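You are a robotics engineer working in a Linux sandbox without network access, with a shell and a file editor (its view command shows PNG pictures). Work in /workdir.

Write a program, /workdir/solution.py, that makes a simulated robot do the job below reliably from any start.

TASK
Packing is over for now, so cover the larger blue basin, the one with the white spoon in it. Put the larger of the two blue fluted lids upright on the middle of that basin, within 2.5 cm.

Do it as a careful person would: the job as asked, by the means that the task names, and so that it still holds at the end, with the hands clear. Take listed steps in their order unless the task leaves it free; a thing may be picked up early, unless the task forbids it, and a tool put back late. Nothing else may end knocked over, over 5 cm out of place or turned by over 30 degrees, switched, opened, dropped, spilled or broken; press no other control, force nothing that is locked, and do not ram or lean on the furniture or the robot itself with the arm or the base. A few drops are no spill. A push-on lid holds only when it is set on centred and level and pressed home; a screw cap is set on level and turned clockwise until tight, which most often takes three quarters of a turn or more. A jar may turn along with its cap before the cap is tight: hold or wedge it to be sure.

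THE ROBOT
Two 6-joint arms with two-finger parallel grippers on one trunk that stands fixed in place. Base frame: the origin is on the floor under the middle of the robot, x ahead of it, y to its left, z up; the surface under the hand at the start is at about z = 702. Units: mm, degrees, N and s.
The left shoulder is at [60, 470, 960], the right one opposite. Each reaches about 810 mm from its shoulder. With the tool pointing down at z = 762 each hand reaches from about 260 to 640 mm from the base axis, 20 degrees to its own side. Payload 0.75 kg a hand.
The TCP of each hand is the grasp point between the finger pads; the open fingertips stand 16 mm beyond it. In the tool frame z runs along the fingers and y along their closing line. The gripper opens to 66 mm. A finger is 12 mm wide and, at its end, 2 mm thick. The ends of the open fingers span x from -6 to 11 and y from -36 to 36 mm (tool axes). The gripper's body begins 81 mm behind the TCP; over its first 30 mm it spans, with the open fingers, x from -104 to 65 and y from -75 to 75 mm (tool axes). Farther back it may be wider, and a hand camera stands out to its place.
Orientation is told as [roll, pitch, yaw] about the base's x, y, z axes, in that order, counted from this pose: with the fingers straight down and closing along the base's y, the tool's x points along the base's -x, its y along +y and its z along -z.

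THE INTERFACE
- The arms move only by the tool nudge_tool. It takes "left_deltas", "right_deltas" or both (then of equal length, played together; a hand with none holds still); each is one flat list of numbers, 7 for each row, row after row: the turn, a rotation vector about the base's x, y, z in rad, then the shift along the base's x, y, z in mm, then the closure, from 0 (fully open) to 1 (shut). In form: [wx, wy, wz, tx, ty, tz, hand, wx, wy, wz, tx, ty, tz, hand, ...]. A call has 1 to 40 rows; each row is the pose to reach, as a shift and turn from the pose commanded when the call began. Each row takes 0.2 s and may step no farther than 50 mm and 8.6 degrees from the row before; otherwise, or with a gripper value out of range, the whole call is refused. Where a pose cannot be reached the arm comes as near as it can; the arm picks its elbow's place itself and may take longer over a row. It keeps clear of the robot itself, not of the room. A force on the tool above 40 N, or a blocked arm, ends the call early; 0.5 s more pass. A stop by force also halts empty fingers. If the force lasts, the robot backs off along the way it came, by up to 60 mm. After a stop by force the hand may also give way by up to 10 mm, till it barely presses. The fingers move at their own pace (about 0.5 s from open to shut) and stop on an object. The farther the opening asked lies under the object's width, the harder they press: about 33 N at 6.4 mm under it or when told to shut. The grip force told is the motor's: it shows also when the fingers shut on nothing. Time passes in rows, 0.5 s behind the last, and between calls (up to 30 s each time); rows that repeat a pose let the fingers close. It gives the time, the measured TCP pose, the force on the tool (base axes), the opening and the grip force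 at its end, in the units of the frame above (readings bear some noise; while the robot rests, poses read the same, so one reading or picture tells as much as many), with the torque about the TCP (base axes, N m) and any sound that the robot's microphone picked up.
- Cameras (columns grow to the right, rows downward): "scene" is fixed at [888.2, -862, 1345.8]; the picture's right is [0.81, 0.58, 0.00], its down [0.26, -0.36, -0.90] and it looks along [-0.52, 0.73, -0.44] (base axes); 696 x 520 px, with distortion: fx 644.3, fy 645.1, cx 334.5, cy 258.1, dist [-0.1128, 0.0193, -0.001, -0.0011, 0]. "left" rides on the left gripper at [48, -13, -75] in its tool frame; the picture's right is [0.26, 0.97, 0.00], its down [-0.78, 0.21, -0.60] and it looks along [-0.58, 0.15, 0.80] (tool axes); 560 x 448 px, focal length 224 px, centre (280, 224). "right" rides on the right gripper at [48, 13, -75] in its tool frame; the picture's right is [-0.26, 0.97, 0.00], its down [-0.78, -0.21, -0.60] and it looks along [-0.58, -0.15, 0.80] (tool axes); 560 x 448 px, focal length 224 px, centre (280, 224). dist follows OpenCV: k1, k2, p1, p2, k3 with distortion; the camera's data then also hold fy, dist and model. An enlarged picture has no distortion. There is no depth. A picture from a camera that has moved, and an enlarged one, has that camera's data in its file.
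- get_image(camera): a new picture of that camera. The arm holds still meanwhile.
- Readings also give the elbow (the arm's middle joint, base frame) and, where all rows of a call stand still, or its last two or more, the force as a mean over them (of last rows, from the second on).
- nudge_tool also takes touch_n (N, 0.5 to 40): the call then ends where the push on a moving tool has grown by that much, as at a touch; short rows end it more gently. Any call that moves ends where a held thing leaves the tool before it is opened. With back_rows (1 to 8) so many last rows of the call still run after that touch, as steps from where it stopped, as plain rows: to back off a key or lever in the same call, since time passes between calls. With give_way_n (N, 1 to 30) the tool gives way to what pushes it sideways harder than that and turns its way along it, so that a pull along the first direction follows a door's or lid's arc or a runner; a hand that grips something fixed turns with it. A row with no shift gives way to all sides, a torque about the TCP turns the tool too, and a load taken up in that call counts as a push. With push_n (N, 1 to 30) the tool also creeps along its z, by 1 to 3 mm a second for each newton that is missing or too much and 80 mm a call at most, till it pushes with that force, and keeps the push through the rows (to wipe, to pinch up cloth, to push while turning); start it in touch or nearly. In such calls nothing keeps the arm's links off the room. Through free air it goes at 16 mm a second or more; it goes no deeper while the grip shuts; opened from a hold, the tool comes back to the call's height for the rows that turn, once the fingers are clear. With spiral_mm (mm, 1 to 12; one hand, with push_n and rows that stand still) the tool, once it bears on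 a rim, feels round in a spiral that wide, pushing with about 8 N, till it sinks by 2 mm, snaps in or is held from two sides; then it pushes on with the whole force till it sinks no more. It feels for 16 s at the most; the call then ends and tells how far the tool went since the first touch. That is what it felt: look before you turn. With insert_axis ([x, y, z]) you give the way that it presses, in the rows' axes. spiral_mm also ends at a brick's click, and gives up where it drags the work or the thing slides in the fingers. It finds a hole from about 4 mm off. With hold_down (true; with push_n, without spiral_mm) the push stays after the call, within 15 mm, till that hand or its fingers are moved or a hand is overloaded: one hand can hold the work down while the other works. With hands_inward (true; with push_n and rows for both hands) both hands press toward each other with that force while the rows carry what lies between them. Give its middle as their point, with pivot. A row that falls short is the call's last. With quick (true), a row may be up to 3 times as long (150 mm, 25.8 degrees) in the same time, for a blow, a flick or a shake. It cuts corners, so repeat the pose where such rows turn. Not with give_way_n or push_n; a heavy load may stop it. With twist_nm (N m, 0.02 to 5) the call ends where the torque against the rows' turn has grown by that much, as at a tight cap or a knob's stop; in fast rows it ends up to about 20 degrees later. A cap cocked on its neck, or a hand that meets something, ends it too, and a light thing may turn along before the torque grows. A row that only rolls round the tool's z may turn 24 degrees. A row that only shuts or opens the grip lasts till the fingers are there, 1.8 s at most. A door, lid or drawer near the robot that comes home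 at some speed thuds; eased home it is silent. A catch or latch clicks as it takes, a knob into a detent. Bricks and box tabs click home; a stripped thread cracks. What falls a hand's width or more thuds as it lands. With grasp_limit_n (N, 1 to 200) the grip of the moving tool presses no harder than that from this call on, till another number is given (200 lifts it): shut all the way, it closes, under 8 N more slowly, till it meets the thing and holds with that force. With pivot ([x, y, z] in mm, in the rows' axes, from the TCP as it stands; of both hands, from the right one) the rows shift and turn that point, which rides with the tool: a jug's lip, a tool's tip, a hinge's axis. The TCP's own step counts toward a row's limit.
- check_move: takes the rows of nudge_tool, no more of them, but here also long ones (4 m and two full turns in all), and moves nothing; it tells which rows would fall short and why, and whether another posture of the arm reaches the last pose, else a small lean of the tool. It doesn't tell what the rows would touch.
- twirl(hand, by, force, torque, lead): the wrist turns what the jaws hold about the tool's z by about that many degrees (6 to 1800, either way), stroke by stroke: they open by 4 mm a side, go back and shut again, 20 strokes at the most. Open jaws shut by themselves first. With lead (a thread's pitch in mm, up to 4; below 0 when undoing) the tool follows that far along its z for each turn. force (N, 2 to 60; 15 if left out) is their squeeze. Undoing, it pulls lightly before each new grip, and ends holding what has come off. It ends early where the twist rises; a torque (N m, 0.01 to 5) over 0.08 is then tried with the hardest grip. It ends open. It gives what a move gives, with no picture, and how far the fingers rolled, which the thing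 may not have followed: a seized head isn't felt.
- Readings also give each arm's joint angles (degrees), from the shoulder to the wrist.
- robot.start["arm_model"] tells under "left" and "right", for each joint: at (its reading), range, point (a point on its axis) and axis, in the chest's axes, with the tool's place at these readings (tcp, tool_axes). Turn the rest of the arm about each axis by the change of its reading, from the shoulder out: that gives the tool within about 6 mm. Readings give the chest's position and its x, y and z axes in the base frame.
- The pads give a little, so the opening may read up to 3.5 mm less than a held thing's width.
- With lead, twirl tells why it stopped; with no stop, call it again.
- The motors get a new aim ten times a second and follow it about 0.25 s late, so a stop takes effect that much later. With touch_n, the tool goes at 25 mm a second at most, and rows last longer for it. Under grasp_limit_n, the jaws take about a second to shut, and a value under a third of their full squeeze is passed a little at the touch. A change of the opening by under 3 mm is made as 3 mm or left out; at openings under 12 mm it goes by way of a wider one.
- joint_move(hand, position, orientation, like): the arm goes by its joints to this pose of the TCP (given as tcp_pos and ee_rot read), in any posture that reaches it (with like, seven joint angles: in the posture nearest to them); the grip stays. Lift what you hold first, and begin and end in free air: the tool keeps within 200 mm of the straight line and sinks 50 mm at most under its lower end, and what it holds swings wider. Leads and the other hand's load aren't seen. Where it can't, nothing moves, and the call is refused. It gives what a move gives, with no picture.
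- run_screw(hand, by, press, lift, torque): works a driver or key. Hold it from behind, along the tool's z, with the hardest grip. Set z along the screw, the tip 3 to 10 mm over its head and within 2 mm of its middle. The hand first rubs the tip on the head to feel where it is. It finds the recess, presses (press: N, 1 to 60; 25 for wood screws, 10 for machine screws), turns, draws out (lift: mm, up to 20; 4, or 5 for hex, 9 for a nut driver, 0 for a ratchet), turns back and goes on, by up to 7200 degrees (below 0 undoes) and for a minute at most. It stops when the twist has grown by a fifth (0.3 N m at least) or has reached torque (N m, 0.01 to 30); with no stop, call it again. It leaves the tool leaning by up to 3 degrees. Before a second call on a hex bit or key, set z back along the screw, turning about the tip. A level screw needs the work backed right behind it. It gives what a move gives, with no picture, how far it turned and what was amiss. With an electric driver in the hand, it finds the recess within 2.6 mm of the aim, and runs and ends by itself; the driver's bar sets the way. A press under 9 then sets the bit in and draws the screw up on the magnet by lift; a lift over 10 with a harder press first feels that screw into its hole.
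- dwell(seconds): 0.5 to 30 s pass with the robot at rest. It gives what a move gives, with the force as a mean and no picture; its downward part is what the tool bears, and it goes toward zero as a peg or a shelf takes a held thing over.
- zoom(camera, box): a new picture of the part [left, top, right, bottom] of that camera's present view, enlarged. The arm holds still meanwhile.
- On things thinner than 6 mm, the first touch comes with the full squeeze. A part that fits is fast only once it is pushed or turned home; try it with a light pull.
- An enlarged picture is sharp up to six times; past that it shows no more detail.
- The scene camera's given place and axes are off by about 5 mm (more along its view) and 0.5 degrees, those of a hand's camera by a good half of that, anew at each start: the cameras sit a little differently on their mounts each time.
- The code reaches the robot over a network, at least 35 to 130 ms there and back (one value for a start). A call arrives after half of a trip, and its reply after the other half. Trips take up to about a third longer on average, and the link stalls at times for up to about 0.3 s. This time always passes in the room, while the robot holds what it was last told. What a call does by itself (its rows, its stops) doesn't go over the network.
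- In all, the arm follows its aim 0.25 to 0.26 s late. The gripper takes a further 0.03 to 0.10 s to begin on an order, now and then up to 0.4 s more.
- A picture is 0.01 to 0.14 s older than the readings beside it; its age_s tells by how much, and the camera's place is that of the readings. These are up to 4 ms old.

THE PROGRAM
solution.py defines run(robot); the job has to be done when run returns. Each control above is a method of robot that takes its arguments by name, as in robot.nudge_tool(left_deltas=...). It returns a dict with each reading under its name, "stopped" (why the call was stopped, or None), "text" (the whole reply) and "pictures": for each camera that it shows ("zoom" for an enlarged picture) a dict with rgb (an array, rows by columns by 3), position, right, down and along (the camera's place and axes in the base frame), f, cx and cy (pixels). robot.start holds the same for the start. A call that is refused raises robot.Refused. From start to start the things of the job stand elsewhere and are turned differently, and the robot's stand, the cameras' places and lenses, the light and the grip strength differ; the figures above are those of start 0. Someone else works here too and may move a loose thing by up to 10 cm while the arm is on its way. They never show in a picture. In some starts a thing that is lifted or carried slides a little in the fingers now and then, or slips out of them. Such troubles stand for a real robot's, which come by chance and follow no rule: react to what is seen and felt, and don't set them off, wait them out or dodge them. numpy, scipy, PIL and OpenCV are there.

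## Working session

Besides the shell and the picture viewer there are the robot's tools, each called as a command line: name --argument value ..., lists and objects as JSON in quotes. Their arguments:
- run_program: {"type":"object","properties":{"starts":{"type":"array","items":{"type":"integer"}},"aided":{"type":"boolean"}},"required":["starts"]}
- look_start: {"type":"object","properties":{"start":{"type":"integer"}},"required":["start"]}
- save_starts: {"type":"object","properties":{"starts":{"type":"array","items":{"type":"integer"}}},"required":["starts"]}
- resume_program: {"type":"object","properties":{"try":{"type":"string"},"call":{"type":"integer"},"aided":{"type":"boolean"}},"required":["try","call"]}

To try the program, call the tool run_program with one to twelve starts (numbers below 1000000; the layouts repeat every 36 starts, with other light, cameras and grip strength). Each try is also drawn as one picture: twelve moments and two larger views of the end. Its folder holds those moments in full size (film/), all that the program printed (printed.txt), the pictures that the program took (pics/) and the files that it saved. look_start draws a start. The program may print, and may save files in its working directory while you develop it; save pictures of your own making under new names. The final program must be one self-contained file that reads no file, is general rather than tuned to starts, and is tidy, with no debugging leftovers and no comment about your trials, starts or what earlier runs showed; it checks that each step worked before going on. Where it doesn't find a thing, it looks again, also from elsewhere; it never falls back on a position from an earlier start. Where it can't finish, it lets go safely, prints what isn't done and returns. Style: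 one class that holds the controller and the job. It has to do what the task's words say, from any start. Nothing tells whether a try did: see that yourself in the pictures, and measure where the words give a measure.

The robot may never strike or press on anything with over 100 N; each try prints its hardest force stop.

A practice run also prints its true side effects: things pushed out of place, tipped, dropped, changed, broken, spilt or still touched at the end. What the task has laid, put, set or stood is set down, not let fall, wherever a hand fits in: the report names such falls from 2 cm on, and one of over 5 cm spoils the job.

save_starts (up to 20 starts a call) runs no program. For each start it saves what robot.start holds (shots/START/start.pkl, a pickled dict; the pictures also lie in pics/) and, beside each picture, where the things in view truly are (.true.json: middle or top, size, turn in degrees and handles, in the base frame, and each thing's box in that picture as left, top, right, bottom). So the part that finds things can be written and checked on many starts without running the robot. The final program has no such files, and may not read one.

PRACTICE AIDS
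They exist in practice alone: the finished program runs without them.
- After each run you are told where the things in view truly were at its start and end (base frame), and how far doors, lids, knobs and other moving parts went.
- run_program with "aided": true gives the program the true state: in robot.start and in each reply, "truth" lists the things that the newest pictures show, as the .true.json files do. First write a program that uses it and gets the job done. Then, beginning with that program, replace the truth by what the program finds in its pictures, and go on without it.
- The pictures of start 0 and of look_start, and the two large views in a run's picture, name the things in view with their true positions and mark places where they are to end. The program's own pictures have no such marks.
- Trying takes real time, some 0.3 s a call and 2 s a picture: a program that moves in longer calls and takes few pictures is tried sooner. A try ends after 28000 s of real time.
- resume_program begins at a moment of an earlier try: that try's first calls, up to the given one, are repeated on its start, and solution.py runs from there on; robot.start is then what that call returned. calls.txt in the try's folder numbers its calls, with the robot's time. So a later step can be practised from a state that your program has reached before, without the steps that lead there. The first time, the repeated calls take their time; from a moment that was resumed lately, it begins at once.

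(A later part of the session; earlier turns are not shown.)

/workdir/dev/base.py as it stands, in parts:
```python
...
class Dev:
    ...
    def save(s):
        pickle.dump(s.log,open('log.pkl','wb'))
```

run_program --starts '[997200,997203,997206,997209,997212,997215,997218,997221,997224,997227,997230,997233]'

```text
start 997200: the program ran to its end; ended at 296 s after 164 calls; force stops 0; side effects: none; picture: runs/035_start997200/film.png
truly, at the start (base frame, mm): large fluted lid middle [329.0, 133.0, 726.0], turned -90.0 degrees; large serving basin middle [390.0, -127.0, 743.0], turned -90.0 degrees; serving spoon middle [363.0, -136.0, 747.0], turned 39.0 degrees; icing crumb middle [335.0, -122.0, 707.0], turned -92.0 degrees; ring biscuit middle [466.0, -133.0, 711.0], turned -92.0 degrees; broken biscuit middle [338.0, -95.0, 709.0], turned -92.0 degrees; icing crumb middle [320.0, -98.0, 707.0], turned -92.0 degrees; ring biscuit middle [467.0, -94.0, 712.0], turned -92.0 degrees; icing crumb middle [342.0, -77.0, 708.0], turned -93.0 degrees; icing crumb middle [321.0, -88.0, 707.0], turned -92.0 degrees; icing crumb middle [326.0, -77.0, 708.0], turned -92.0 degrees; taped biscuit carton middle [706.0, 11.0, 822.0], turned -88.0 degrees; crumpled film bag middle [633.0, 317.0, 710.0], its own corners [[592.0, 263.0, 710.0], [661.0, 256.0, 711.0], [673.0, 366.0, 709.0], [603.0, 373.0, 709.0]], 100% lying open
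truly, at the end (base frame, mm): large fluted lid middle [389.0, -128.0, 807.0], turned -90.0 degrees; large serving basin middle [390.0, -127.0, 743.0], turned -90.0 degrees; serving spoon middle [364.0, -135.0, 747.0], turned 39.0 degrees; taped biscuit carton middle [706.0, 11.0, 822.0], turned -88.0 degrees; four-ring packet middle [553.0, 677.0, 714.0], turned -97.0 degrees
Starting afresh, since the left arm was stopped: stopped in row 4 (left hand): the held thing left the tool; the commanded pose is now the measured one.
Starting afresh, since the fingers don't hold the knob.
Starting afresh, since the right arm was stopped: stopped in row 1 (right hand): the held thing left the tool; the commanded pose is now the measured one.
Done: the large lid lies on the middle of the large basin.

start 997203: the program ran to its end; ended at 283 s after 154 calls; force stops 0; side effects: none; picture: runs/035_start997203/film.png
truly, at the start (base frame, mm): large fluted lid middle [336.0, 272.0, 726.0], turned -90.0 degrees; large serving basin middle [340.0, -157.0, 743.0], turned -90.0 degrees; serving spoon middle [313.0, -166.0, 747.0], turned 39.0 degrees; icing crumb middle [292.0, -107.0, 708.0], turned -93.0 degrees; ring biscuit middle [417.0, -124.0, 712.0], turned -92.0 degrees; broken biscuit middle [288.0, -125.0, 709.0], turned -92.0 degrees; icing crumb middle [276.0, -107.0, 708.0], turned -92.0 degrees; icing crumb middle [271.0, -118.0, 707.0], turned -92.0 degrees; icing crumb middle [270.0, -128.0, 707.0], turned -92.0 degrees; icing crumb middle [285.0, -152.0, 707.0], turned -92.0 degrees; ring biscuit middle [416.0, -163.0, 711.0], turned -92.0 degrees; crumpled film bag middle [583.0, 318.0, 710.0], its own corners [[542.0,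 263.0, 710.0], [611.0, 256.0, 711.0], [623.0, 366.0, 709.0], [553.0, 373.0, 709.0]], 100% lying open; taped biscuit carton middle [656.0, 11.0, 822.0], turned -88.0 degrees
truly, at the end (base frame, mm): large fluted lid middle [337.0, -157.0, 807.0], turned -90.0 degrees; large serving basin middle [340.0, -157.0, 743.0], turned -90.0 degrees; serving spoon middle [314.0, -166.0, 747.0], turned 39.0 degrees; taped biscuit carton middle [656.0, 11.0, 822.0], turned -88.0 degrees; crumpled film bag middle [583.0, 318.0, 710.0], its own corners [[542.0, 263.0, 710.0], [611.0, 256.0, 711.0], [623.0, 366.0, 709.0], [553.0, 373.0, 709.0]], 100% lying open; four-ring packet middle [503.0, 677.0, 714.0], turned -97.0 degrees
Starting afresh, since the lid is no longer where it was.
Done: the large lid lies on the middle of the large basin.

start 997206: the program ran to its end; ended at 95 s after 56 calls; force stops 0; side effects: none; picture: runs/035_start997206/film.png
truly, at the start (base frame, mm): large fluted lid middle [368.0, 19.0, 726.0], turned -90.0 degrees; large serving basin middle [390.0, -201.0, 743.0], turned -90.0 degrees; serving spoon middle [363.0, -210.0, 747.0], turned 39.0 degrees; icing crumb middle [373.0, -245.0, 706.0], turned -92.0 degrees; ring biscuit middle [466.0, -207.0, 711.0], turned -92.0 degrees; icing crumb middle [335.0, -196.0, 707.0], turned -92.0 degrees; ring biscuit middle [467.0, -168.0, 712.0], turned -92.0 degrees; broken biscuit middle [338.0, -169.0, 709.0], turned -92.0 degrees; icing crumb middle [321.0, -162.0, 707.0], turned -92.0 degrees; icing crumb middle [342.0, -151.0, 708.0], turned -93.0 degrees; icing crumb middle [326.0, -151.0, 708.0], turned -92.0 degrees; taped biscuit carton middle [706.0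, -39.0, 822.0], turned -88.0 degrees; crumpled film bag middle [633.0, 267.0, 710.0], its own corners [[592.0, 213.0, 710.0], [661.0, 206.0, 711.0], [673.0, 316.0, 709.0], [603.0, 323.0, 709.0]], 100% lying open
truly, at the end (base frame, mm): large fluted lid middle [388.0, -201.0, 807.0], turned -89.0 degrees; large serving basin middle [390.0, -201.0, 743.0], turned -90.0 degrees; serving spoon middle [364.0, -210.0, 747.0], turned 39.0 degrees; taped biscuit carton middle [706.0, -39.0, 822.0], turned -88.0 degrees; four-ring packet middle [553.0, 627.0, 714.0], turned -97.0 degrees; full carrier bag middle [497.0, 725.0, 731.0], turned -102.0 degrees
Done: the large lid lies on the middle of the large basin.

start 997209: the program ran to its end; ended at 118 s after 61 calls; force stops 0; side effects: none; picture: runs/035_start997209/film.png
truly, at the start (base frame, mm): large fluted lid middle [350.0, 316.0, 726.0], turned -90.0 degrees; large serving basin middle [390.0, -8.0, 743.0], turned -90.0 degrees; serving spoon middle [363.0, -17.0, 747.0], turned 39.0 degrees; icing crumb middle [335.0, -3.0, 707.0], turned -92.0 degrees; broken biscuit middle [338.0, 24.0, 709.0], turned -92.0 degrees; icing crumb middle [321.0, 31.0, 707.0], turned -92.0 degrees; icing crumb middle [326.0, 42.0, 708.0], turned -92.0 degrees; icing crumb middle [342.0, 42.0, 708.0], turned -93.0 degrees; ring biscuit middle [466.0, -14.0, 711.0], turned -92.0 degrees; ring biscuit middle [467.0, 25.0, 712.0], turned -92.0 degrees; crumpled film bag middle [633.0, 267.0, 710.0], its own corners [[592.0, 213.0, 710.0], [661.0, 206.0, 711.0], [673.0, 316.0, 709.0], [603.0, 323.0, 709.0]], 100% lying open; four-ring packet middle [553.0, 627.0, 714.0], turned -97.0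 degrees; taped biscuit carton middle [706.0, -39.0, 822.0], turned -88.0 degrees
truly, at the end (base frame, mm): large fluted lid middle [393.0, -7.0, 807.0], turned -91.0 degrees; large serving basin middle [390.0, -8.0, 743.0], turned -90.0 degrees; serving spoon middle [365.0, -16.0, 747.0], turned 39.0 degrees; taped biscuit carton middle [706.0, -39.0, 822.0], turned -88.0 degrees; four-ring packet middle [553.0, 627.0, 714.0], turned -97.0 degrees
Done: the large lid lies on the middle of the large basin.

start 997212: the program ran to its end; ended at 235 s after 119 calls; force stops 0; side effects: none; picture: runs/035_start997212/film.png
truly, at the start (base frame, mm): large fluted lid middle [403.0, 128.0, 726.0], turned -90.0 degrees; large serving basin middle [374.0, -70.0, 743.0], turned -90.0 degrees; serving spoon middle [347.0, -79.0, 747.0], turned 39.0 degrees; icing crumb middle [357.0, -114.0, 706.0], turned -92.0 degrees; ring biscuit middle [450.0, -76.0, 711.0], turned -92.0 degrees; icing crumb middle [319.0, -65.0, 707.0], turned -92.0 degrees; ring biscuit middle [451.0, -37.0, 712.0], turned -92.0 degrees; broken biscuit middle [322.0, -38.0, 709.0], turned -92.0 degrees; taped biscuit carton middle [756.0, 11.0, 822.0], turned -88.0 degrees
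truly, at the end (base frame, mm): large fluted lid middle [376.0, -67.0, 810.0], turned -88.0 degrees; large serving basin middle [374.0, -70.0, 743.0], turned -90.0 degrees; serving spoon middle [347.0, -79.0, 747.0], turned 39.0 degrees; taped biscuit carton middle [756.0, 11.0, 822.0], turned -88.0 degrees
Starting afresh, since the lid is no longer where it was.
Starting afresh, since the left arm was stopped: stopped in row 4 (left hand): the held thing left the tool; the commanded pose is now the measured one.
Done: the large lid lies on the middle of the large basin.

start 997215: the program ran to its end; ended at 102 s after 60 calls; force stops 0; side effects: none; picture: runs/035_start997215/film.png
truly, at the start (base frame, mm): large fluted lid middle [337.0, -17.0, 726.0], turned -90.0 degrees; large serving basin middle [390.0, -251.0, 743.0], turned -90.0 degrees; serving spoon middle [363.0, -260.0, 747.0], turned 39.0 degrees; icing crumb middle [373.0, -295.0, 706.0], turned -92.0 degrees; icing crumb middle [335.0, -246.0, 707.0], turned -92.0 degrees; broken biscuit middle [338.0, -219.0, 709.0], turned -92.0 degrees; icing crumb middle [320.0, -222.0, 707.0], turned -92.0 degrees; icing crumb middle [321.0, -212.0, 707.0], turned -92.0 degrees; icing crumb middle [342.0, -201.0, 708.0], turned -93.0 degrees; icing crumb middle [326.0, -201.0, 708.0], turned -92.0 degrees; ring biscuit middle [466.0, -257.0, 711.0], turned -92.0 degrees; ring biscuit middle [467.0, -218.0, 712.0], turned -92.0 degrees; taped biscuit carton middle [706.0, -89.0, 822.0], turned -88.0 degrees; crumpled film bag middle [633.0, 217.0, 710.0], its own corners [[592.0, 163.0, 710.0], [661.0, 156.0, 711.0], [673.0, 266.0, 709.0], [603.0, 273.0, 709.0]], 100%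 lying open
truly, at the end (base frame, mm): large fluted lid middle [390.0, -252.0, 807.0], turned -91.0 degrees; large serving basin middle [390.0, -251.0, 743.0], turned -90.0 degrees; serving spoon middle [364.0, -260.0, 747.0], turned 39.0 degrees; taped biscuit carton middle [706.0, -89.0, 822.0], turned -88.0 degrees; four-ring packet middle [553.0, 577.0, 714.0], turned -97.0 degrees; full carrier bag middle [497.0, 675.0, 731.0], turned -102.0 degrees
Done: the large lid lies on the middle of the large basin.

start 997218: the program ran to its end; ended at 133 s after 71 calls; force stops 0; side effects: none; picture: runs/035_start997218/film.png
truly, at the start (base frame, mm): large fluted lid middle [372.0, 320.0, 726.0], turned -90.0 degrees; large serving basin middle [390.0, 105.0, 743.0], turned -90.0 degrees; serving spoon middle [363.0, 96.0, 747.0], turned 39.0 degrees; icing crumb middle [335.0, 110.0, 707.0], turned -92.0 degrees; icing crumb middle [320.0, 134.0, 707.0], turned -92.0 degrees; broken biscuit middle [338.0, 137.0, 709.0], turned -92.0 degrees; icing crumb middle [326.0, 155.0, 708.0], turned -92.0 degrees; icing crumb middle [342.0, 155.0, 708.0], turned -93.0 degrees; ring biscuit middle [466.0, 99.0, 711.0], turned -92.0 degrees; crumpled film bag middle [633.0, 318.0, 710.0], its own corners [[592.0, 263.0, 710.0], [661.0, 256.0, 711.0], [673.0, 366.0, 709.0], [603.0, 373.0, 709.0]], 100% lying open; full carrier bag middle [497.0, 775.0, 731.0], turned -102.0 degrees; taped biscuit carton middle [706.0, 11.0, 822.0], turned -88.0 degrees
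truly, at the end (base frame, mm): large fluted lid middle [389.0, 106.0, 807.0], turned -90.0 degrees; large serving basin middle [390.0, 105.0, 743.0], turned -90.0 degrees; serving spoon middle [363.0, 96.0, 747.0], turned 39.0 degrees; taped biscuit carton middle [706.0, 11.0, 822.0], turned -88.0 degrees; ring biscuit middle [337.0, -726.0, 727.0], turned -140.0 degrees; ring biscuit middle [387.0, -734.0, 732.0], turned -72.0 degrees; small serving basin middle [370.0, -750.0, 736.0], turned -86.0 degrees; ring biscuit middle [364.0, -733.0, 719.0], turned 21.0 degrees; ring biscuit middle [321.0, -731.0, 712.0], turned -92.0 degrees; ring biscuit middle [414.0, -727.0, 712.0], turned 111.0 degrees; ring biscuit middle [345.0, -760.0, 730.0], turned -101.0 degrees; crumpled film bag middle [633.0, 318.0, 710.0], its own corners [[592.0, 263.0, 710.0], [661.0, 256.0, 711.0], [673.0, 366.0, 709.0], [603.0, 373.0, 709.0]], 100% lying open; ring biscuit middle [427.0, -745.0, 722.0], turned 45.0 degrees
Starting afresh, since the lid is no longer where it was.
Done: the large lid lies on the middle of the large basin.

start 997221: the program ran to its end; ended at 172 s after 99 calls; force stops 0; side effects: none; picture: runs/035_start997221/film.png
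truly, at the start (base frame, mm): large fluted lid middle [381.0, 81.0, 726.0], turned -90.0 degrees; large serving basin middle [390.0, -194.0, 743.0], turned -90.0 degrees; serving spoon middle [363.0, -203.0, 747.0], turned 39.0 degrees; ring biscuit middle [466.0, -200.0, 711.0], turned -92.0 degrees; icing crumb middle [335.0, -189.0, 707.0], turned -92.0 degrees; ring biscuit middle [467.0, -161.0, 712.0], turned -92.0 degrees; broken biscuit middle [338.0, -162.0, 709.0], turned -92.0 degrees; icing crumb middle [320.0, -165.0, 707.0], turned -92.0 degrees; taped biscuit carton middle [706.0, 11.0, 822.0], turned -88.0 degrees
truly, at the end (base frame, mm): large fluted lid middle [389.0, -193.0, 807.0], turned -90.0 degrees; large serving basin middle [390.0, -194.0, 743.0], turned -90.0 degrees; serving spoon middle [365.0, -202.0, 747.0], turned 39.0 degrees; taped biscuit carton middle [706.0, 11.0, 822.0], turned -88.0 degrees; four-ring packet middle [553.0, 677.0, 714.0], turned -97.0 degrees
Starting afresh, since the right arm was stopped: stopped in row 13 (right hand): the held thing left the tool; the commanded pose is now the measured one.
Done: the large lid lies on the middle of the large basin.

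start 997224: the program ran to its end; ended at 215 s after 107 calls; force stops 0; side effects: none; picture: runs/035_start997224/film.png
truly, at the start (base frame, mm): large fluted lid middle [334.0, 291.0, 726.0], turned -90.0 degrees; large serving basin middle [390.0, -41.0, 743.0], turned -90.0 degrees; serving spoon middle [363.0, -50.0, 747.0], turned 39.0 degrees; broken biscuit middle [338.0, -9.0, 709.0], turned -92.0 degrees; icing crumb middle [335.0, -36.0, 707.0], turned -92.0 degrees; icing crumb middle [326.0, 9.0, 708.0], turned -92.0 degrees; crumpled film bag middle [633.0, 317.0, 710.0], its own corners [[592.0, 263.0, 710.0], [661.0, 256.0, 711.0], [673.0, 366.0, 709.0], [603.0, 373.0, 709.0]], 100% lying open; ring biscuit middle [466.0, -47.0, 711.0], turned -92.0 degrees; ring biscuit middle [467.0, -8.0, 712.0], turned -92.0 degrees; rubber scrap middle [735.0, 517.0, 709.0], turned -90.0 degrees; four-ring packet middle [553.0, 677.0, 714.0], turned -97.0 degrees; taped biscuit carton middle [706.0, 11.0, 822.0], turned -88.0 degrees
truly, at the end (base frame, mm): large fluted lid middle [389.0, -42.0, 807.0], turned -90.0 degrees; large serving basin middle [390.0, -41.0, 743.0], turned -90.0 degrees; taped biscuit carton middle [706.0, 11.0, 822.0], turned -88.0 degrees; four-ring packet middle [553.0, 677.0, 714.0], turned -97.0 degrees; crumpled film bag middle [633.0, 317.0, 710.0], its own corners [[592.0, 263.0, 710.0], [661.0, 256.0, 711.0], [673.0, 366.0, 709.0], [603.0, 373.0, 709.0]], 100% lying open
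Starting afresh, since the lid is no longer where it was.
Starting afresh, since the left arm was stopped: stopped in row 4 (left hand): the held thing left the tool; the commanded pose is now the measured one.
Done: the large lid lies on the middle of the large basin.

start 997227: the program ran to its end; ended at 94 s after 58 calls; force stops 0; side effects: none; picture: runs/035_start997227/film.png
truly, at the start (base frame, mm): large fluted lid middle [323.0, 281.0, 726.0], turned -90.0 degrees; large serving basin middle [340.0, 60.0, 743.0], turned -90.0 degrees; serving spoon middle [313.0, 51.0, 747.0], turned 39.0 degrees; icing crumb middle [285.0, 65.0, 707.0], turned -92.0 degrees; broken biscuit middle [288.0, 92.0, 709.0], turned -92.0 degrees; icing crumb middle [270.0, 89.0, 707.0], turned -92.0 degrees; icing crumb middle [271.0, 99.0, 707.0], turned -92.0 degrees; icing crumb middle [276.0, 110.0, 708.0], turned -92.0 degrees; icing crumb middle [292.0, 110.0, 708.0], turned -93.0 degrees; ring biscuit middle [416.0, 54.0, 711.0], turned -92.0 degrees; ring biscuit middle [417.0, 93.0, 712.0], turned -92.0 degrees; crumpled film bag middle [583.0, 318.0, 710.0], its own corners [[542.0, 263.0, 710.0], [611.0, 256.0, 711.0], [623.0, 366.0, 709.0], [553.0, 373.0, 709.0]], 100% lying open; four-ring packet middle [503.0, 677.0, 714.0], turned -97.0 degrees; taped biscuit carton middle [656.0, 11.0, 822.0], turned -88.0 degrees; rubber scrap middle [684.0, 517.0, 709.0], turned -90.0 degrees; full carrier bag middle [447.0, 775.0, 731.0], turned -102.0 degrees
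truly, at the end (base frame, mm): large fluted lid middle [341.0, 62.0, 807.0], turned -89.0 degrees; large serving basin middle [340.0, 60.0, 743.0], turned -90.0 degrees; taped biscuit carton middle [656.0, 11.0, 822.0], turned -88.0 degrees; ring biscuit middle [337.0, -734.0, 732.0], turned -72.0 degrees; small serving basin middle [320.0, -750.0, 736.0], turned -86.0 degrees; ring biscuit middle [314.0, -733.0, 719.0], turned 21.0 degrees; ring biscuit middle [364.0, -727.0, 712.0], turned 111.0 degrees; ring biscuit middle [377.0, -745.0, 722.0], turned 45.0 degrees; ring biscuit middle [341.0, -771.0, 727.0], turned -6.0 degrees
Done: the large lid lies on the middle of the large basin.

start 997230: the program ran to its end; ended at 94 s after 57 calls; force stops 0; side effects: none; picture: runs/035_start997230/film.png
truly, at the start (base frame, mm): large fluted lid middle [342.0, -77.0, 726.0], turned -90.0 degrees; large serving basin middle [390.0, -290.0, 743.0], turned -90.0 degrees; serving spoon middle [363.0, -299.0, 747.0], turned 39.0 degrees; icing crumb middle [335.0, -285.0, 707.0], turned -92.0 degrees; broken biscuit middle [338.0, -258.0, 709.0], turned -92.0 degrees; icing crumb middle [320.0, -261.0, 707.0], turned -92.0 degrees; icing crumb middle [326.0, -240.0, 708.0], turned -92.0 degrees; icing crumb middle [321.0, -251.0, 707.0], turned -92.0 degrees; ring biscuit middle [466.0, -296.0, 711.0], turned -92.0 degrees; icing crumb middle [342.0, -240.0, 708.0], turned -93.0 degrees; ring biscuit middle [467.0, -257.0, 712.0], turned -92.0 degrees; taped biscuit carton middle [706.0, -39.0, 822.0], turned -88.0 degrees
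truly, at the end (base frame, mm): large fluted lid middle [388.0, -289.0, 807.0], turned -90.0 degrees; large serving basin middle [390.0, -290.0, 743.0], turned -90.0 degrees; serving spoon middle [363.0, -299.0, 747.0], turned 39.0 degrees; four-ring packet middle [553.0, 627.0, 714.0], turned -97.0 degrees; taped biscuit carton middle [706.0, -39.0, 822.0], turned -88.0 degrees
Done: the large lid lies on the middle of the large basin.

start 997233: the program ran to its end; ended at 109 s after 54 calls; force stops 0; side effects: none; picture: runs/035_start997233/film.png
truly, at the start (base frame, mm): large fluted lid middle [272.0, 405.0, 726.0], turned -90.0 degrees; large serving basin middle [340.0, 64.0, 743.0], turned -90.0 degrees; serving spoon middle [313.0, 55.0, 747.0], turned 39.0 degrees; icing crumb middle [285.0, 69.0, 707.0], turned -92.0 degrees; broken biscuit middle [288.0, 96.0, 709.0], turned -92.0 degrees; icing crumb middle [270.0, 93.0, 707.0], turned -92.0 degrees; icing crumb middle [271.0, 103.0, 707.0], turned -92.0 degrees; icing crumb middle [276.0, 114.0, 708.0], turned -92.0 degrees; icing crumb middle [292.0, 114.0, 708.0], turned -93.0 degrees; ring biscuit middle [416.0, 58.0, 711.0], turned -92.0 degrees; ring biscuit middle [417.0, 97.0, 712.0], turned -92.0 degrees; four-ring packet middle [503.0, 627.0, 714.0], turned -97.0 degrees; taped biscuit carton middle [656.0, -39.0, 822.0], turned -88.0 degrees; full carrier bag middle [447.0, 725.0, 731.0], turned -102.0 degrees; crumpled film bag middle [583.0, 268.0, 710.0], its own corners [[542.0, 213.0, 710.0], [611.0, 206.0, 711.0], [623.0, 316.0, 709.0], [553.0, 323.0, 709.0]], 100% lying open; small fluted lid middle [630.0, 653.0, 730.0], turned -93.0 degrees
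truly, at the end (base frame, mm): large fluted lid middle [341.0, 66.0, 807.0], turned -90.0 degrees; large serving basin middle [340.0, 64.0, 743.0], turned -90.0 degrees; serving spoon middle [313.0, 55.0, 747.0], turned 39.0 degrees; taped biscuit carton middle [656.0, -39.0, 822.0], turned -88.0 degrees; crumpled film bag middle [583.0, 268.0, 710.0], its own corners [[542.0, 213.0, 710.0], [611.0, 206.0, 711.0], [623.0, 316.0, 709.0], [553.0, 323.0, 709.0]], 100% lying open
Done: the large lid lies on the middle of the large basin.
```

run_program --starts '[998281,998284,998287,998290,998293,998296,998299,998302,998305,998308,998311,998314]'

```text
start 998281: the program ran to its end; ended at 98 s after 58 calls; force stops 0; side effects: none; picture: runs/036_start998281/film.png
truly, at the start (base frame, mm): large fluted lid middle [320.0, 70.0, 726.0], turned -90.0 degrees; large serving basin middle [390.0, -157.0, 743.0], turned -90.0 degrees; serving spoon middle [363.0, -166.0, 747.0], turned 39.0 degrees; ring biscuit middle [466.0, -163.0, 711.0], turned -92.0 degrees; ring biscuit middle [467.0, -124.0, 712.0], turned -92.0 degrees; broken biscuit middle [338.0, -125.0, 709.0], turned -92.0 degrees; icing crumb middle [326.0, -107.0, 708.0], turned -92.0 degrees; taped biscuit carton middle [706.0, 11.0, 822.0], turned -88.0 degrees; crumpled film bag middle [633.0, 317.0, 710.0], its own corners [[592.0, 263.0, 710.0], [661.0, 256.0, 711.0], [673.0, 366.0, 709.0], [603.0, 373.0, 709.0]], 100% lying open
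truly, at the end (base frame, mm): large fluted lid middle [387.0, -160.0, 809.0], turned -91.0 degrees; large serving basin middle [390.0, -157.0, 743.0], turned -90.0 degrees; serving spoon middle [363.0, -166.0, 747.0], turned 39.0 degrees; ring biscuit middle [467.0, -124.0, 712.0], turned -92.0 degrees; taped biscuit carton middle [706.0, 11.0, 822.0], turned -88.0 degrees
Done: the large lid lies on the middle of the large basin.

start 998284: the program ran to its end; ended at 169 s after 101 calls; force stops 0; side effects: none; picture: runs/036_start998284/film.png
truly, at the start (base frame, mm): large fluted lid middle [369.0, 165.0, 726.0], turned -90.0 degrees; large serving basin middle [440.0, -153.0, 743.0], turned -90.0 degrees; serving spoon middle [413.0, -162.0, 747.0], turned 39.0 degrees; broken biscuit middle [388.0, -121.0, 709.0], turned -92.0 degrees; icing crumb middle [385.0, -148.0, 707.0], turned -92.0 degrees; icing crumb middle [370.0, -124.0, 707.0], turned -92.0 degrees; icing crumb middle [392.0, -103.0, 708.0], turned -93.0 degrees; icing crumb middle [376.0, -103.0, 708.0], turned -92.0 degrees; icing crumb middle [371.0, -114.0, 707.0], turned -92.0 degrees; ring biscuit middle [517.0, -120.0, 712.0], turned -92.0 degrees; ring biscuit middle [516.0, -159.0, 711.0], turned -92.0 degrees; taped biscuit carton middle [756.0, 11.0, 822.0], turned -88.0 degrees; crumpled film bag middle [683.0, 318.0, 710.0], its own corners [[642.0, 263.0, 710.0], [711.0, 256.0, 711.0], [723.0, 366.0, 709.0], [653.0, 373.0, 709.0]], 100% lying open
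truly, at the end (base frame, mm): large fluted lid middle [438.0, -153.0, 807.0], turned -91.0 degrees; large serving basin middle [440.0, -153.0, 743.0], turned -90.0 degrees; serving spoon middle [413.0, -162.0, 747.0], turned 39.0 degrees; taped biscuit carton middle [756.0, 11.0, 822.0], turned -88.0 degrees
Done: the large lid lies on the middle of the large basin.

start 998287: the program ran to its end; ended at 147 s after 77 calls; force stops 0; side effects: none; picture: runs/036_start998287/film.png
truly, at the start (base frame, mm): large fluted lid middle [424.0, 198.0, 726.0], turned -90.0 degrees; large serving basin middle [440.0, -18.0, 743.0], turned -90.0 degrees; icing crumb middle [385.0, -13.0, 707.0], turned -92.0 degrees; serving spoon middle [413.0, -27.0, 747.0], turned 39.0 degrees; broken biscuit middle [388.0, 14.0, 709.0], turned -92.0 degrees; icing crumb middle [376.0, 32.0, 708.0], turned -92.0 degrees; ring biscuit middle [516.0, -24.0, 711.0], turned -92.0 degrees; ring biscuit middle [517.0, 15.0, 712.0], turned -92.0 degrees; crumpled film bag middle [683.0, 267.0, 710.0], its own corners [[642.0, 213.0, 710.0], [711.0, 206.0, 711.0], [723.0, 316.0, 709.0], [653.0, 323.0, 709.0]], 100% lying open
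truly, at the end (base frame, mm): large fluted lid middle [439.0, -17.0, 807.0], turned -90.0 degrees; large serving basin middle [440.0, -18.0, 743.0], turned -90.0 degrees; taped biscuit carton middle [756.0, -39.0, 822.0], turned -88.0 degrees
Starting afresh, since the lid is no longer where it was.
Done: the large lid lies on the middle of the large basin.

start 998290: the program ran to its end; ended at 265 s after 147 calls; force stops 0; side effects: none; picture: runs/036_start998290/film.png
truly, at the start (base frame, mm): large fluted lid middle [320.0, 140.0, 726.0], turned -90.0 degrees; large serving basin middle [390.0, -142.0, 743.0], turned -90.0 degrees; serving spoon middle [363.0, -151.0, 747.0], turned 39.0 degrees; icing crumb middle [335.0, -137.0, 707.0], turned -92.0 degrees; ring biscuit middle [466.0, -148.0, 711.0], turned -92.0 degrees; broken biscuit middle [338.0, -110.0, 709.0], turned -92.0 degrees; icing crumb middle [320.0, -113.0, 707.0], turned -92.0 degrees; ring biscuit middle [467.0, -109.0, 712.0], turned -92.0 degrees; icing crumb middle [342.0, -92.0, 708.0], turned -93.0 degrees; icing crumb middle [321.0, -103.0, 707.0], turned -92.0 degrees; icing crumb middle [326.0, -92.0, 708.0], turned -92.0 degrees; taped biscuit carton middle [706.0, 11.0, 822.0], turned -88.0 degrees
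truly, at the end (base frame, mm): large fluted lid middle [387.0, -141.0, 807.0], turned -90.0 degrees; large serving basin middle [390.0, -142.0, 743.0], turned -90.0 degrees; serving spoon middle [364.0, -150.0, 747.0], turned 39.0 degrees; taped biscuit carton middle [706.0, 11.0, 822.0], turned -88.0 degrees; four-ring packet middle [553.0, 677.0, 714.0], turned -97.0 degrees
Starting afresh, since the lid is no longer where it was.
Starting afresh, since the left arm was stopped: stopped in row 8 (left hand): the held thing left the tool; the commanded pose is now the measured one.
Done: the large lid lies on the middle of the large basin.

start 998293: the program ran to its end; ended at 171 s after 97 calls; force stops 0; side effects: none; picture: runs/036_start998293/film.png
truly, at the start (base frame, mm): large fluted lid middle [373.0, 171.0, 726.0], turned -90.0 degrees; large serving basin middle [408.0, -120.0, 743.0], turned -90.0 degrees; serving spoon middle [381.0, -129.0, 747.0], turned 39.0 degrees; broken biscuit middle [356.0, -88.0, 709.0], turned -92.0 degrees; icing crumb middle [353.0, -115.0, 707.0], turned -92.0 degrees; icing crumb middle [339.0, -81.0, 707.0], turned -92.0 degrees; icing crumb middle [344.0, -70.0, 708.0], turned -92.0 degrees; icing crumb middle [360.0, -70.0, 708.0], turned -93.0 degrees; ring biscuit middle [484.0, -126.0, 711.0], turned -92.0 degrees; ring biscuit middle [485.0, -87.0, 712.0], turned -92.0 degrees; crumpled film bag middle [683.0, 267.0, 710.0], its own corners [[642.0, 213.0, 710.0], [711.0, 206.0, 711.0], [723.0, 316.0, 709.0], [653.0, 323.0, 709.0]], 100% lying open
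truly, at the end (base frame, mm): large fluted lid middle [406.0, -119.0, 807.0], turned -90.0 degrees; large serving basin middle [408.0, -120.0, 743.0], turned -90.0 degrees; serving spoon middle [382.0, -129.0, 747.0], turned 39.0 degrees; taped biscuit carton middle [756.0, -39.0, 822.0], turned -88.0 degrees
Done: the large lid lies on the middle of the large basin.

start 998296: the program ran to its end; ended at 174 s after 90 calls; force stops 0; side effects: none; picture: runs/036_start998296/film.png
truly, at the start (base frame, mm): large fluted lid middle [434.0, 368.0, 726.0], turned -90.0 degrees; large serving basin middle [440.0, -5.0, 743.0], turned -90.0 degrees; icing crumb middle [376.0, 45.0, 708.0], turned -92.0 degrees; broken biscuit middle [388.0, 27.0, 709.0], turned -92.0 degrees; icing crumb middle [385.0, 0.0, 707.0], turned -92.0 degrees; serving spoon middle [413.0, -14.0, 747.0], turned 39.0 degrees; ring biscuit middle [517.0, 28.0, 712.0], turned -92.0 degrees; ring biscuit middle [516.0, -11.0, 711.0], turned -92.0 degrees; four-ring packet middle [603.0, 627.0, 714.0], turned -97.0 degrees
truly, at the end (base frame, mm): large fluted lid middle [443.0, -4.0, 807.0], turned -90.0 degrees; large serving basin middle [440.0, -5.0, 743.0], turned -90.0 degrees; taped biscuit carton middle [756.0, -39.0, 822.0], turned -88.0 degrees
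Starting afresh, since the left arm was stopped: stopped in row 13 (left hand): the held thing left the tool; the commanded pose is now the measured one.
Done: the large lid lies on the middle of the large basin.

start 998299: the program ran to its end; ended at 197 s after 113 calls; force stops 0; side effects: none; picture: runs/036_start998299/film.png
truly, at the start (base frame, mm): large fluted lid middle [347.0, 277.0, 726.0], turned -90.0 degrees; large serving basin middle [390.0, -137.0, 743.0], turned -90.0 degrees; serving spoon middle [363.0, -146.0, 747.0], turned 39.0 degrees; broken biscuit middle [338.0, -105.0, 709.0], turned -92.0 degrees; icing crumb middle [326.0, -87.0, 708.0], turned -92.0 degrees; icing crumb middle [320.0, -108.0, 707.0], turned -92.0 degrees; icing crumb middle [342.0, -87.0, 708.0], turned -93.0 degrees; icing crumb middle [321.0, -98.0, 707.0], turned -92.0 degrees; icing crumb middle [335.0, -132.0, 707.0], turned -92.0 degrees; ring biscuit middle [467.0, -104.0, 712.0], turned -92.0 degrees; ring biscuit middle [466.0, -143.0, 711.0], turned -92.0 degrees; taped biscuit carton middle [706.0, 11.0, 822.0], turned -88.0 degrees; crumpled film bag middle [633.0, 317.0, 710.0], its own corners [[592.0, 263.0, 710.0], [661.0, 256.0, 711.0], [673.0, 366.0, 709.0], [603.0, 373.0, 709.0]], 100% lying open
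truly, at the end (base frame, mm): large fluted lid middle [387.0, -139.0, 807.0], turned -90.0 degrees; large serving basin middle [390.0, -137.0, 743.0], turned -90.0 degrees; serving spoon middle [365.0, -145.0, 747.0], turned 39.0 degrees; taped biscuit carton middle [706.0, 11.0, 822.0], turned -88.0 degrees; four-ring packet middle [553.0, 677.0, 714.0], turned -97.0 degrees
Starting afresh, since the lid is no longer where it was.
Done: the large lid lies on the middle of the large basin.

start 998302: the program ran to its end; ended at 168 s after 78 calls; force stops 0; side effects: none; picture: runs/036_start998302/film.png
truly, at the start (base frame, mm): large fluted lid middle [308.0, 42.0, 726.0], turned -90.0 degrees; large serving basin middle [340.0, -159.0, 743.0], turned -90.0 degrees; serving spoon middle [313.0, -168.0, 747.0], turned 39.0 degrees; ring biscuit middle [416.0, -165.0, 711.0], turned -92.0 degrees; icing crumb middle [323.0, -203.0, 706.0], turned -92.0 degrees; ring biscuit middle [417.0, -126.0, 712.0], turned -92.0 degrees; broken biscuit middle [288.0, -127.0, 709.0], turned -92.0 degrees; taped biscuit carton middle [656.0, -39.0, 822.0], turned -88.0 degrees; crumpled film bag middle [583.0, 268.0, 710.0], its own corners [[542.0, 213.0, 710.0], [611.0, 206.0, 711.0], [623.0, 316.0, 709.0], [553.0, 323.0, 709.0]], 100% lying open
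truly, at the end (base frame, mm): large fluted lid middle [340.0, -160.0, 806.0], turned -90.0 degrees; large serving basin middle [340.0, -159.0, 743.0], turned -90.0 degrees; serving spoon middle [316.0, -166.0, 747.0], turned 40.0 degrees; taped biscuit carton middle [656.0, -39.0, 822.0], turned -88.0 degrees; four-ring packet middle [503.0, 627.0, 714.0], turned -97.0 degrees; full carrier bag middle [447.0, 725.0, 731.0], turned -102.0 degrees; crumpled film bag middle [583.0, 268.0, 710.0], its own corners [[542.0, 213.0, 710.0], [611.0, 206.0, 711.0], [623.0, 316.0, 709.0], [553.0, 323.0, 709.0]], 100% lying open
Starting afresh, since the lid is no longer where it was.
Done: the large lid lies on the middle of the large basin.

start 998305: the program ran to its end; ended at 96 s after 54 calls; force stops 0; side effects: none; picture: runs/036_start998305/film.png
truly, at the start (base frame, mm): large fluted lid middle [294.0, 330.0, 726.0], turned -90.0 degrees; large serving basin middle [340.0, 30.0, 743.0], turned -90.0 degrees; serving spoon middle [313.0, 21.0, 747.0], turned 39.0 degrees; broken biscuit middle [288.0, 62.0, 709.0], turned -92.0 degrees; icing crumb middle [270.0, 59.0, 707.0], turned -92.0 degrees; icing crumb middle [276.0, 80.0, 708.0], turned -92.0 degrees; icing crumb middle [271.0, 69.0, 707.0], turned -92.0 degrees; icing crumb middle [285.0, 35.0, 707.0], turned -92.0 degrees; icing crumb middle [292.0, 80.0, 708.0], turned -93.0 degrees; ring biscuit middle [417.0, 63.0, 712.0], turned -92.0 degrees; ring biscuit middle [416.0, 24.0, 711.0], turned -92.0 degrees; four-ring packet middle [503.0, 627.0, 714.0], turned -97.0 degrees; crumpled film bag middle [583.0, 268.0, 710.0], its own corners [[542.0, 213.0, 710.0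], [611.0, 206.0, 711.0], [623.0, 316.0, 709.0], [553.0, 323.0, 709.0]], 100% lying open; full carrier bag middle [447.0, 725.0, 731.0], turned -102.0 degrees; taped biscuit carton middle [656.0, -39.0, 822.0], turned -88.0 degrees; rubber scrap middle [685.0, 467.0, 709.0], turned -90.0 degrees
truly, at the end (base frame, mm): large fluted lid middle [340.0, 33.0, 807.0], turned -90.0 degrees; large serving basin middle [340.0, 30.0, 743.0], turned -90.0 degrees; serving spoon middle [314.0, 21.0, 747.0], turned 39.0 degrees; ring biscuit middle [417.0, 64.0, 712.0], turned -92.0 degrees; taped biscuit carton middle [656.0, -39.0, 822.0], turned -88.0 degrees
Done: the large lid lies on the middle of the large basin.

start 998308: the program ran to its end; ended at 179 s after 103 calls; force stops 0; side effects: none; picture: runs/036_start998308/film.png
truly, at the start (base frame, mm): large fluted lid middle [453.0, 306.0, 726.0], turned -90.0 degrees; large serving basin middle [426.0, -120.0, 743.0], turned -90.0 degrees; icing crumb middle [362.0, -70.0, 708.0], turned -92.0 degrees; broken biscuit middle [374.0, -88.0, 709.0], turned -92.0 degrees; icing crumb middle [378.0, -70.0, 708.0], turned -93.0 degrees; icing crumb middle [371.0, -115.0, 707.0], turned -92.0 degrees; serving spoon middle [399.0, -129.0, 747.0], turned 39.0 degrees; ring biscuit middle [503.0, -87.0, 712.0], turned -92.0 degrees; ring biscuit middle [502.0, -126.0, 711.0], turned -92.0 degrees; crumpled film bag middle [733.0, 267.0, 710.0], its own corners [[692.0, 213.0, 710.0], [761.0, 206.0, 711.0], [773.0, 316.0, 709.0], [703.0, 323.0, 709.0]], 100% lying open; four-ring packet middle [653.0, 627.0, 714.0], turned -97.0 degrees
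truly, at the end (base frame, mm): large fluted lid middle [425.0, -120.0, 807.0], turned -90.0 degrees; large serving basin middle [426.0, -120.0, 743.0], turned -90.0 degrees; serving spoon middle [400.0, -128.0, 747.0], turned 39.0 degrees; taped biscuit carton middle [806.0, -39.0, 822.0], turned -88.0 degrees
Done: the large lid lies on the middle of the large basin.

start 998311: the program ran to its end; ended at 166 s after 94 calls; force stops 0; side effects: none; picture: runs/036_start998311/film.png
truly, at the start (base frame, mm): large fluted lid middle [364.0, -67.0, 726.0], turned -90.0 degrees; large serving basin middle [390.0, -293.0, 743.0], turned -90.0 degrees; serving spoon middle [363.0, -302.0, 747.0], turned 39.0 degrees; icing crumb middle [335.0, -288.0, 707.0], turned -92.0 degrees; broken biscuit middle [338.0, -261.0, 709.0], turned -92.0 degrees; ring biscuit middle [466.0, -299.0, 711.0], turned -92.0 degrees; icing crumb middle [320.0, -264.0, 707.0], turned -92.0 degrees; icing crumb middle [321.0, -254.0, 707.0], turned -92.0 degrees; icing crumb middle [342.0, -243.0, 708.0], turned -93.0 degrees; icing crumb middle [326.0, -243.0, 708.0], turned -92.0 degrees; ring biscuit middle [467.0, -260.0, 712.0], turned -92.0 degrees; taped biscuit carton middle [706.0, -39.0, 822.0], turned -88.0 degrees
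truly, at the end (base frame, mm): large fluted lid middle [388.0, -292.0, 807.0], turned -89.0 degrees; large serving basin middle [390.0, -293.0, 743.0], turned -90.0 degrees; serving spoon middle [363.0, -301.0, 747.0], turned 39.0 degrees; four-ring packet middle [553.0, 627.0, 714.0], turned -97.0 degrees; taped biscuit carton middle [706.0, -39.0, 822.0], turned -88.0 degrees
Starting afresh, since the right arm was stopped: stopped in row 6 (right hand): the held thing left the tool; the commanded pose is now the measured one.
Done: the large lid lies on the middle of the large basin.

start 998314: the program ran to its end; ended at 98 s after 59 calls; force stops 0; side effects: none; picture: runs/036_start998314/film.png
truly, at the start (base frame, mm): large fluted lid middle [355.0, 68.0, 726.0], turned -90.0 degrees; large serving basin middle [390.0, -189.0, 743.0], turned -90.0 degrees; ring biscuit middle [466.0, -195.0, 711.0], turned -92.0 degrees; serving spoon middle [363.0, -198.0, 747.0], turned 39.0 degrees; ring biscuit middle [467.0, -156.0, 712.0], turned -92.0 degrees; icing crumb middle [335.0, -184.0, 707.0], turned -92.0 degrees; broken biscuit middle [338.0, -157.0, 709.0], turned -92.0 degrees; taped biscuit carton middle [706.0, -39.0, 822.0], turned -88.0 degrees
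truly, at the end (base frame, mm): large fluted lid middle [390.0, -191.0, 807.0], turned -90.0 degrees; large serving basin middle [390.0, -189.0, 743.0], turned -90.0 degrees; serving spoon middle [363.0, -198.0, 747.0], turned 39.0 degrees; taped biscuit carton middle [706.0, -39.0, 822.0], turned -88.0 degrees; four-ring packet middle [553.0, 627.0, 714.0], turned -97.0 degrees
Done: the large lid lies on the middle of the large basin.
```

```bash
cd /workdir && cmp solution.py dev/final_v8.py && cmp solution.py runs/036_start998314/solution.py && echo same; for d in runs/03[456]_start*; do n=$(grep -c 'left the tool' $d/printed.txt); m=$(grep -c "don't hold" $d/printed.txt); [ "$n$m" != 00 ] && echo $d $n $m; done; cat runs/03[456]_start*/printed.txt | grep -c 'left the tool'; cat runs/03[456]_start*/printed.txt | grep -c '^Done'
python3 - <<'P'
from PIL import Image
import glob
fs=sorted(glob.glob('/workdir/runs/03[456]_start*/film.png'))
W=Image.new('RGB',(6*280,6*210))
for i,f in enumerate(fs):
    im=Image.open(f).convert('RGB'); W.paste(im.crop((52,600,588,1000)).resize((280,210)),(280*(i%6),210*(i//6)))
W.save('/tmp/ends.png')
P
```

```text
same
runs/034_start996125 1 0
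runs/034_start996137 2 0
runs/034_start996146 2 0
runs/035_start997200 2 1
runs/035_start997212 1 0
runs/035_start997221 1 0
runs/035_start997224 1 0
runs/036_start998290 1 0
runs/036_start998296 1 0
runs/036_start998311 1 0
13
36
```

View /tmp/ends.png

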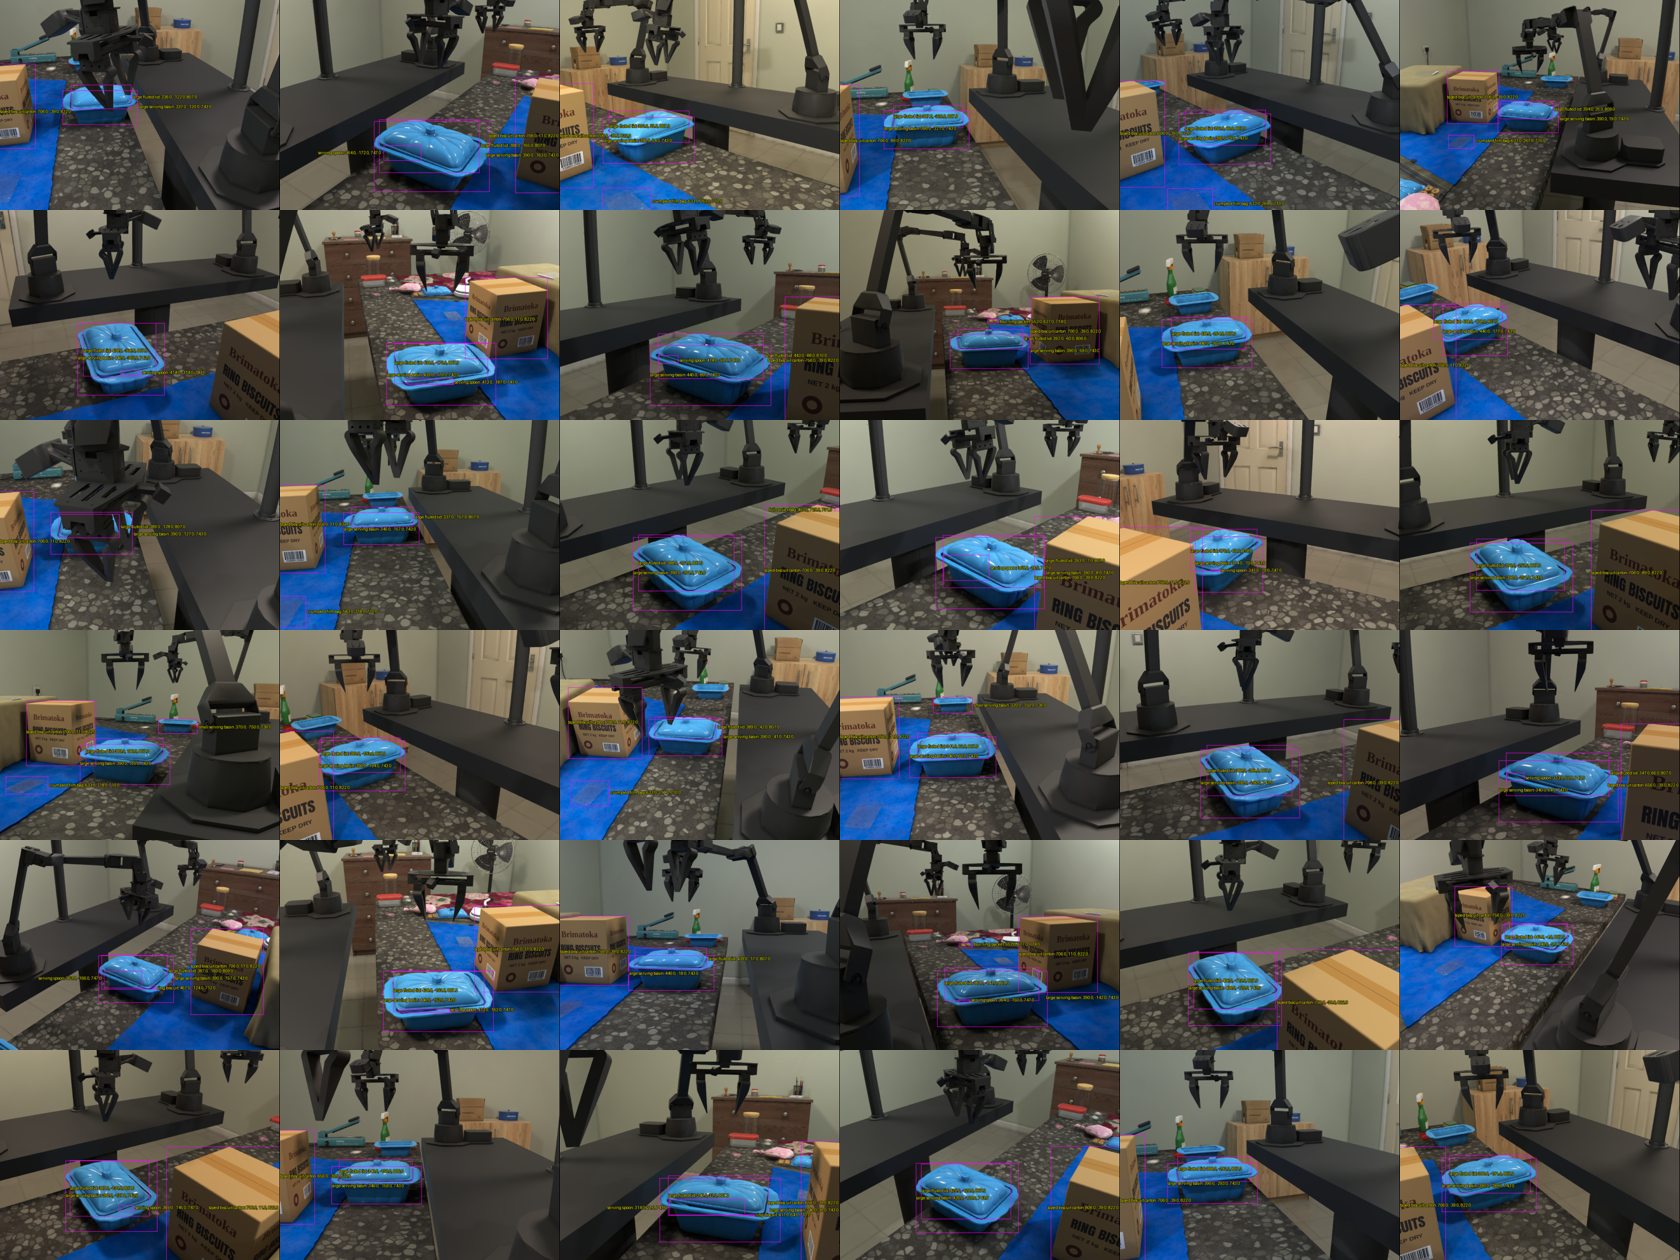

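```bash
cd /workdir && cmp solution.py dev/final_v8.py && echo identical && python3 -m py_compile solution.py && echo compiles && wc -l solution.py && grep -nE "open\(|imwrite|imread|np\.load|pickle|truth" solution.py; echo done
```

```text
identical
compiles
1186 solution.py
done
```

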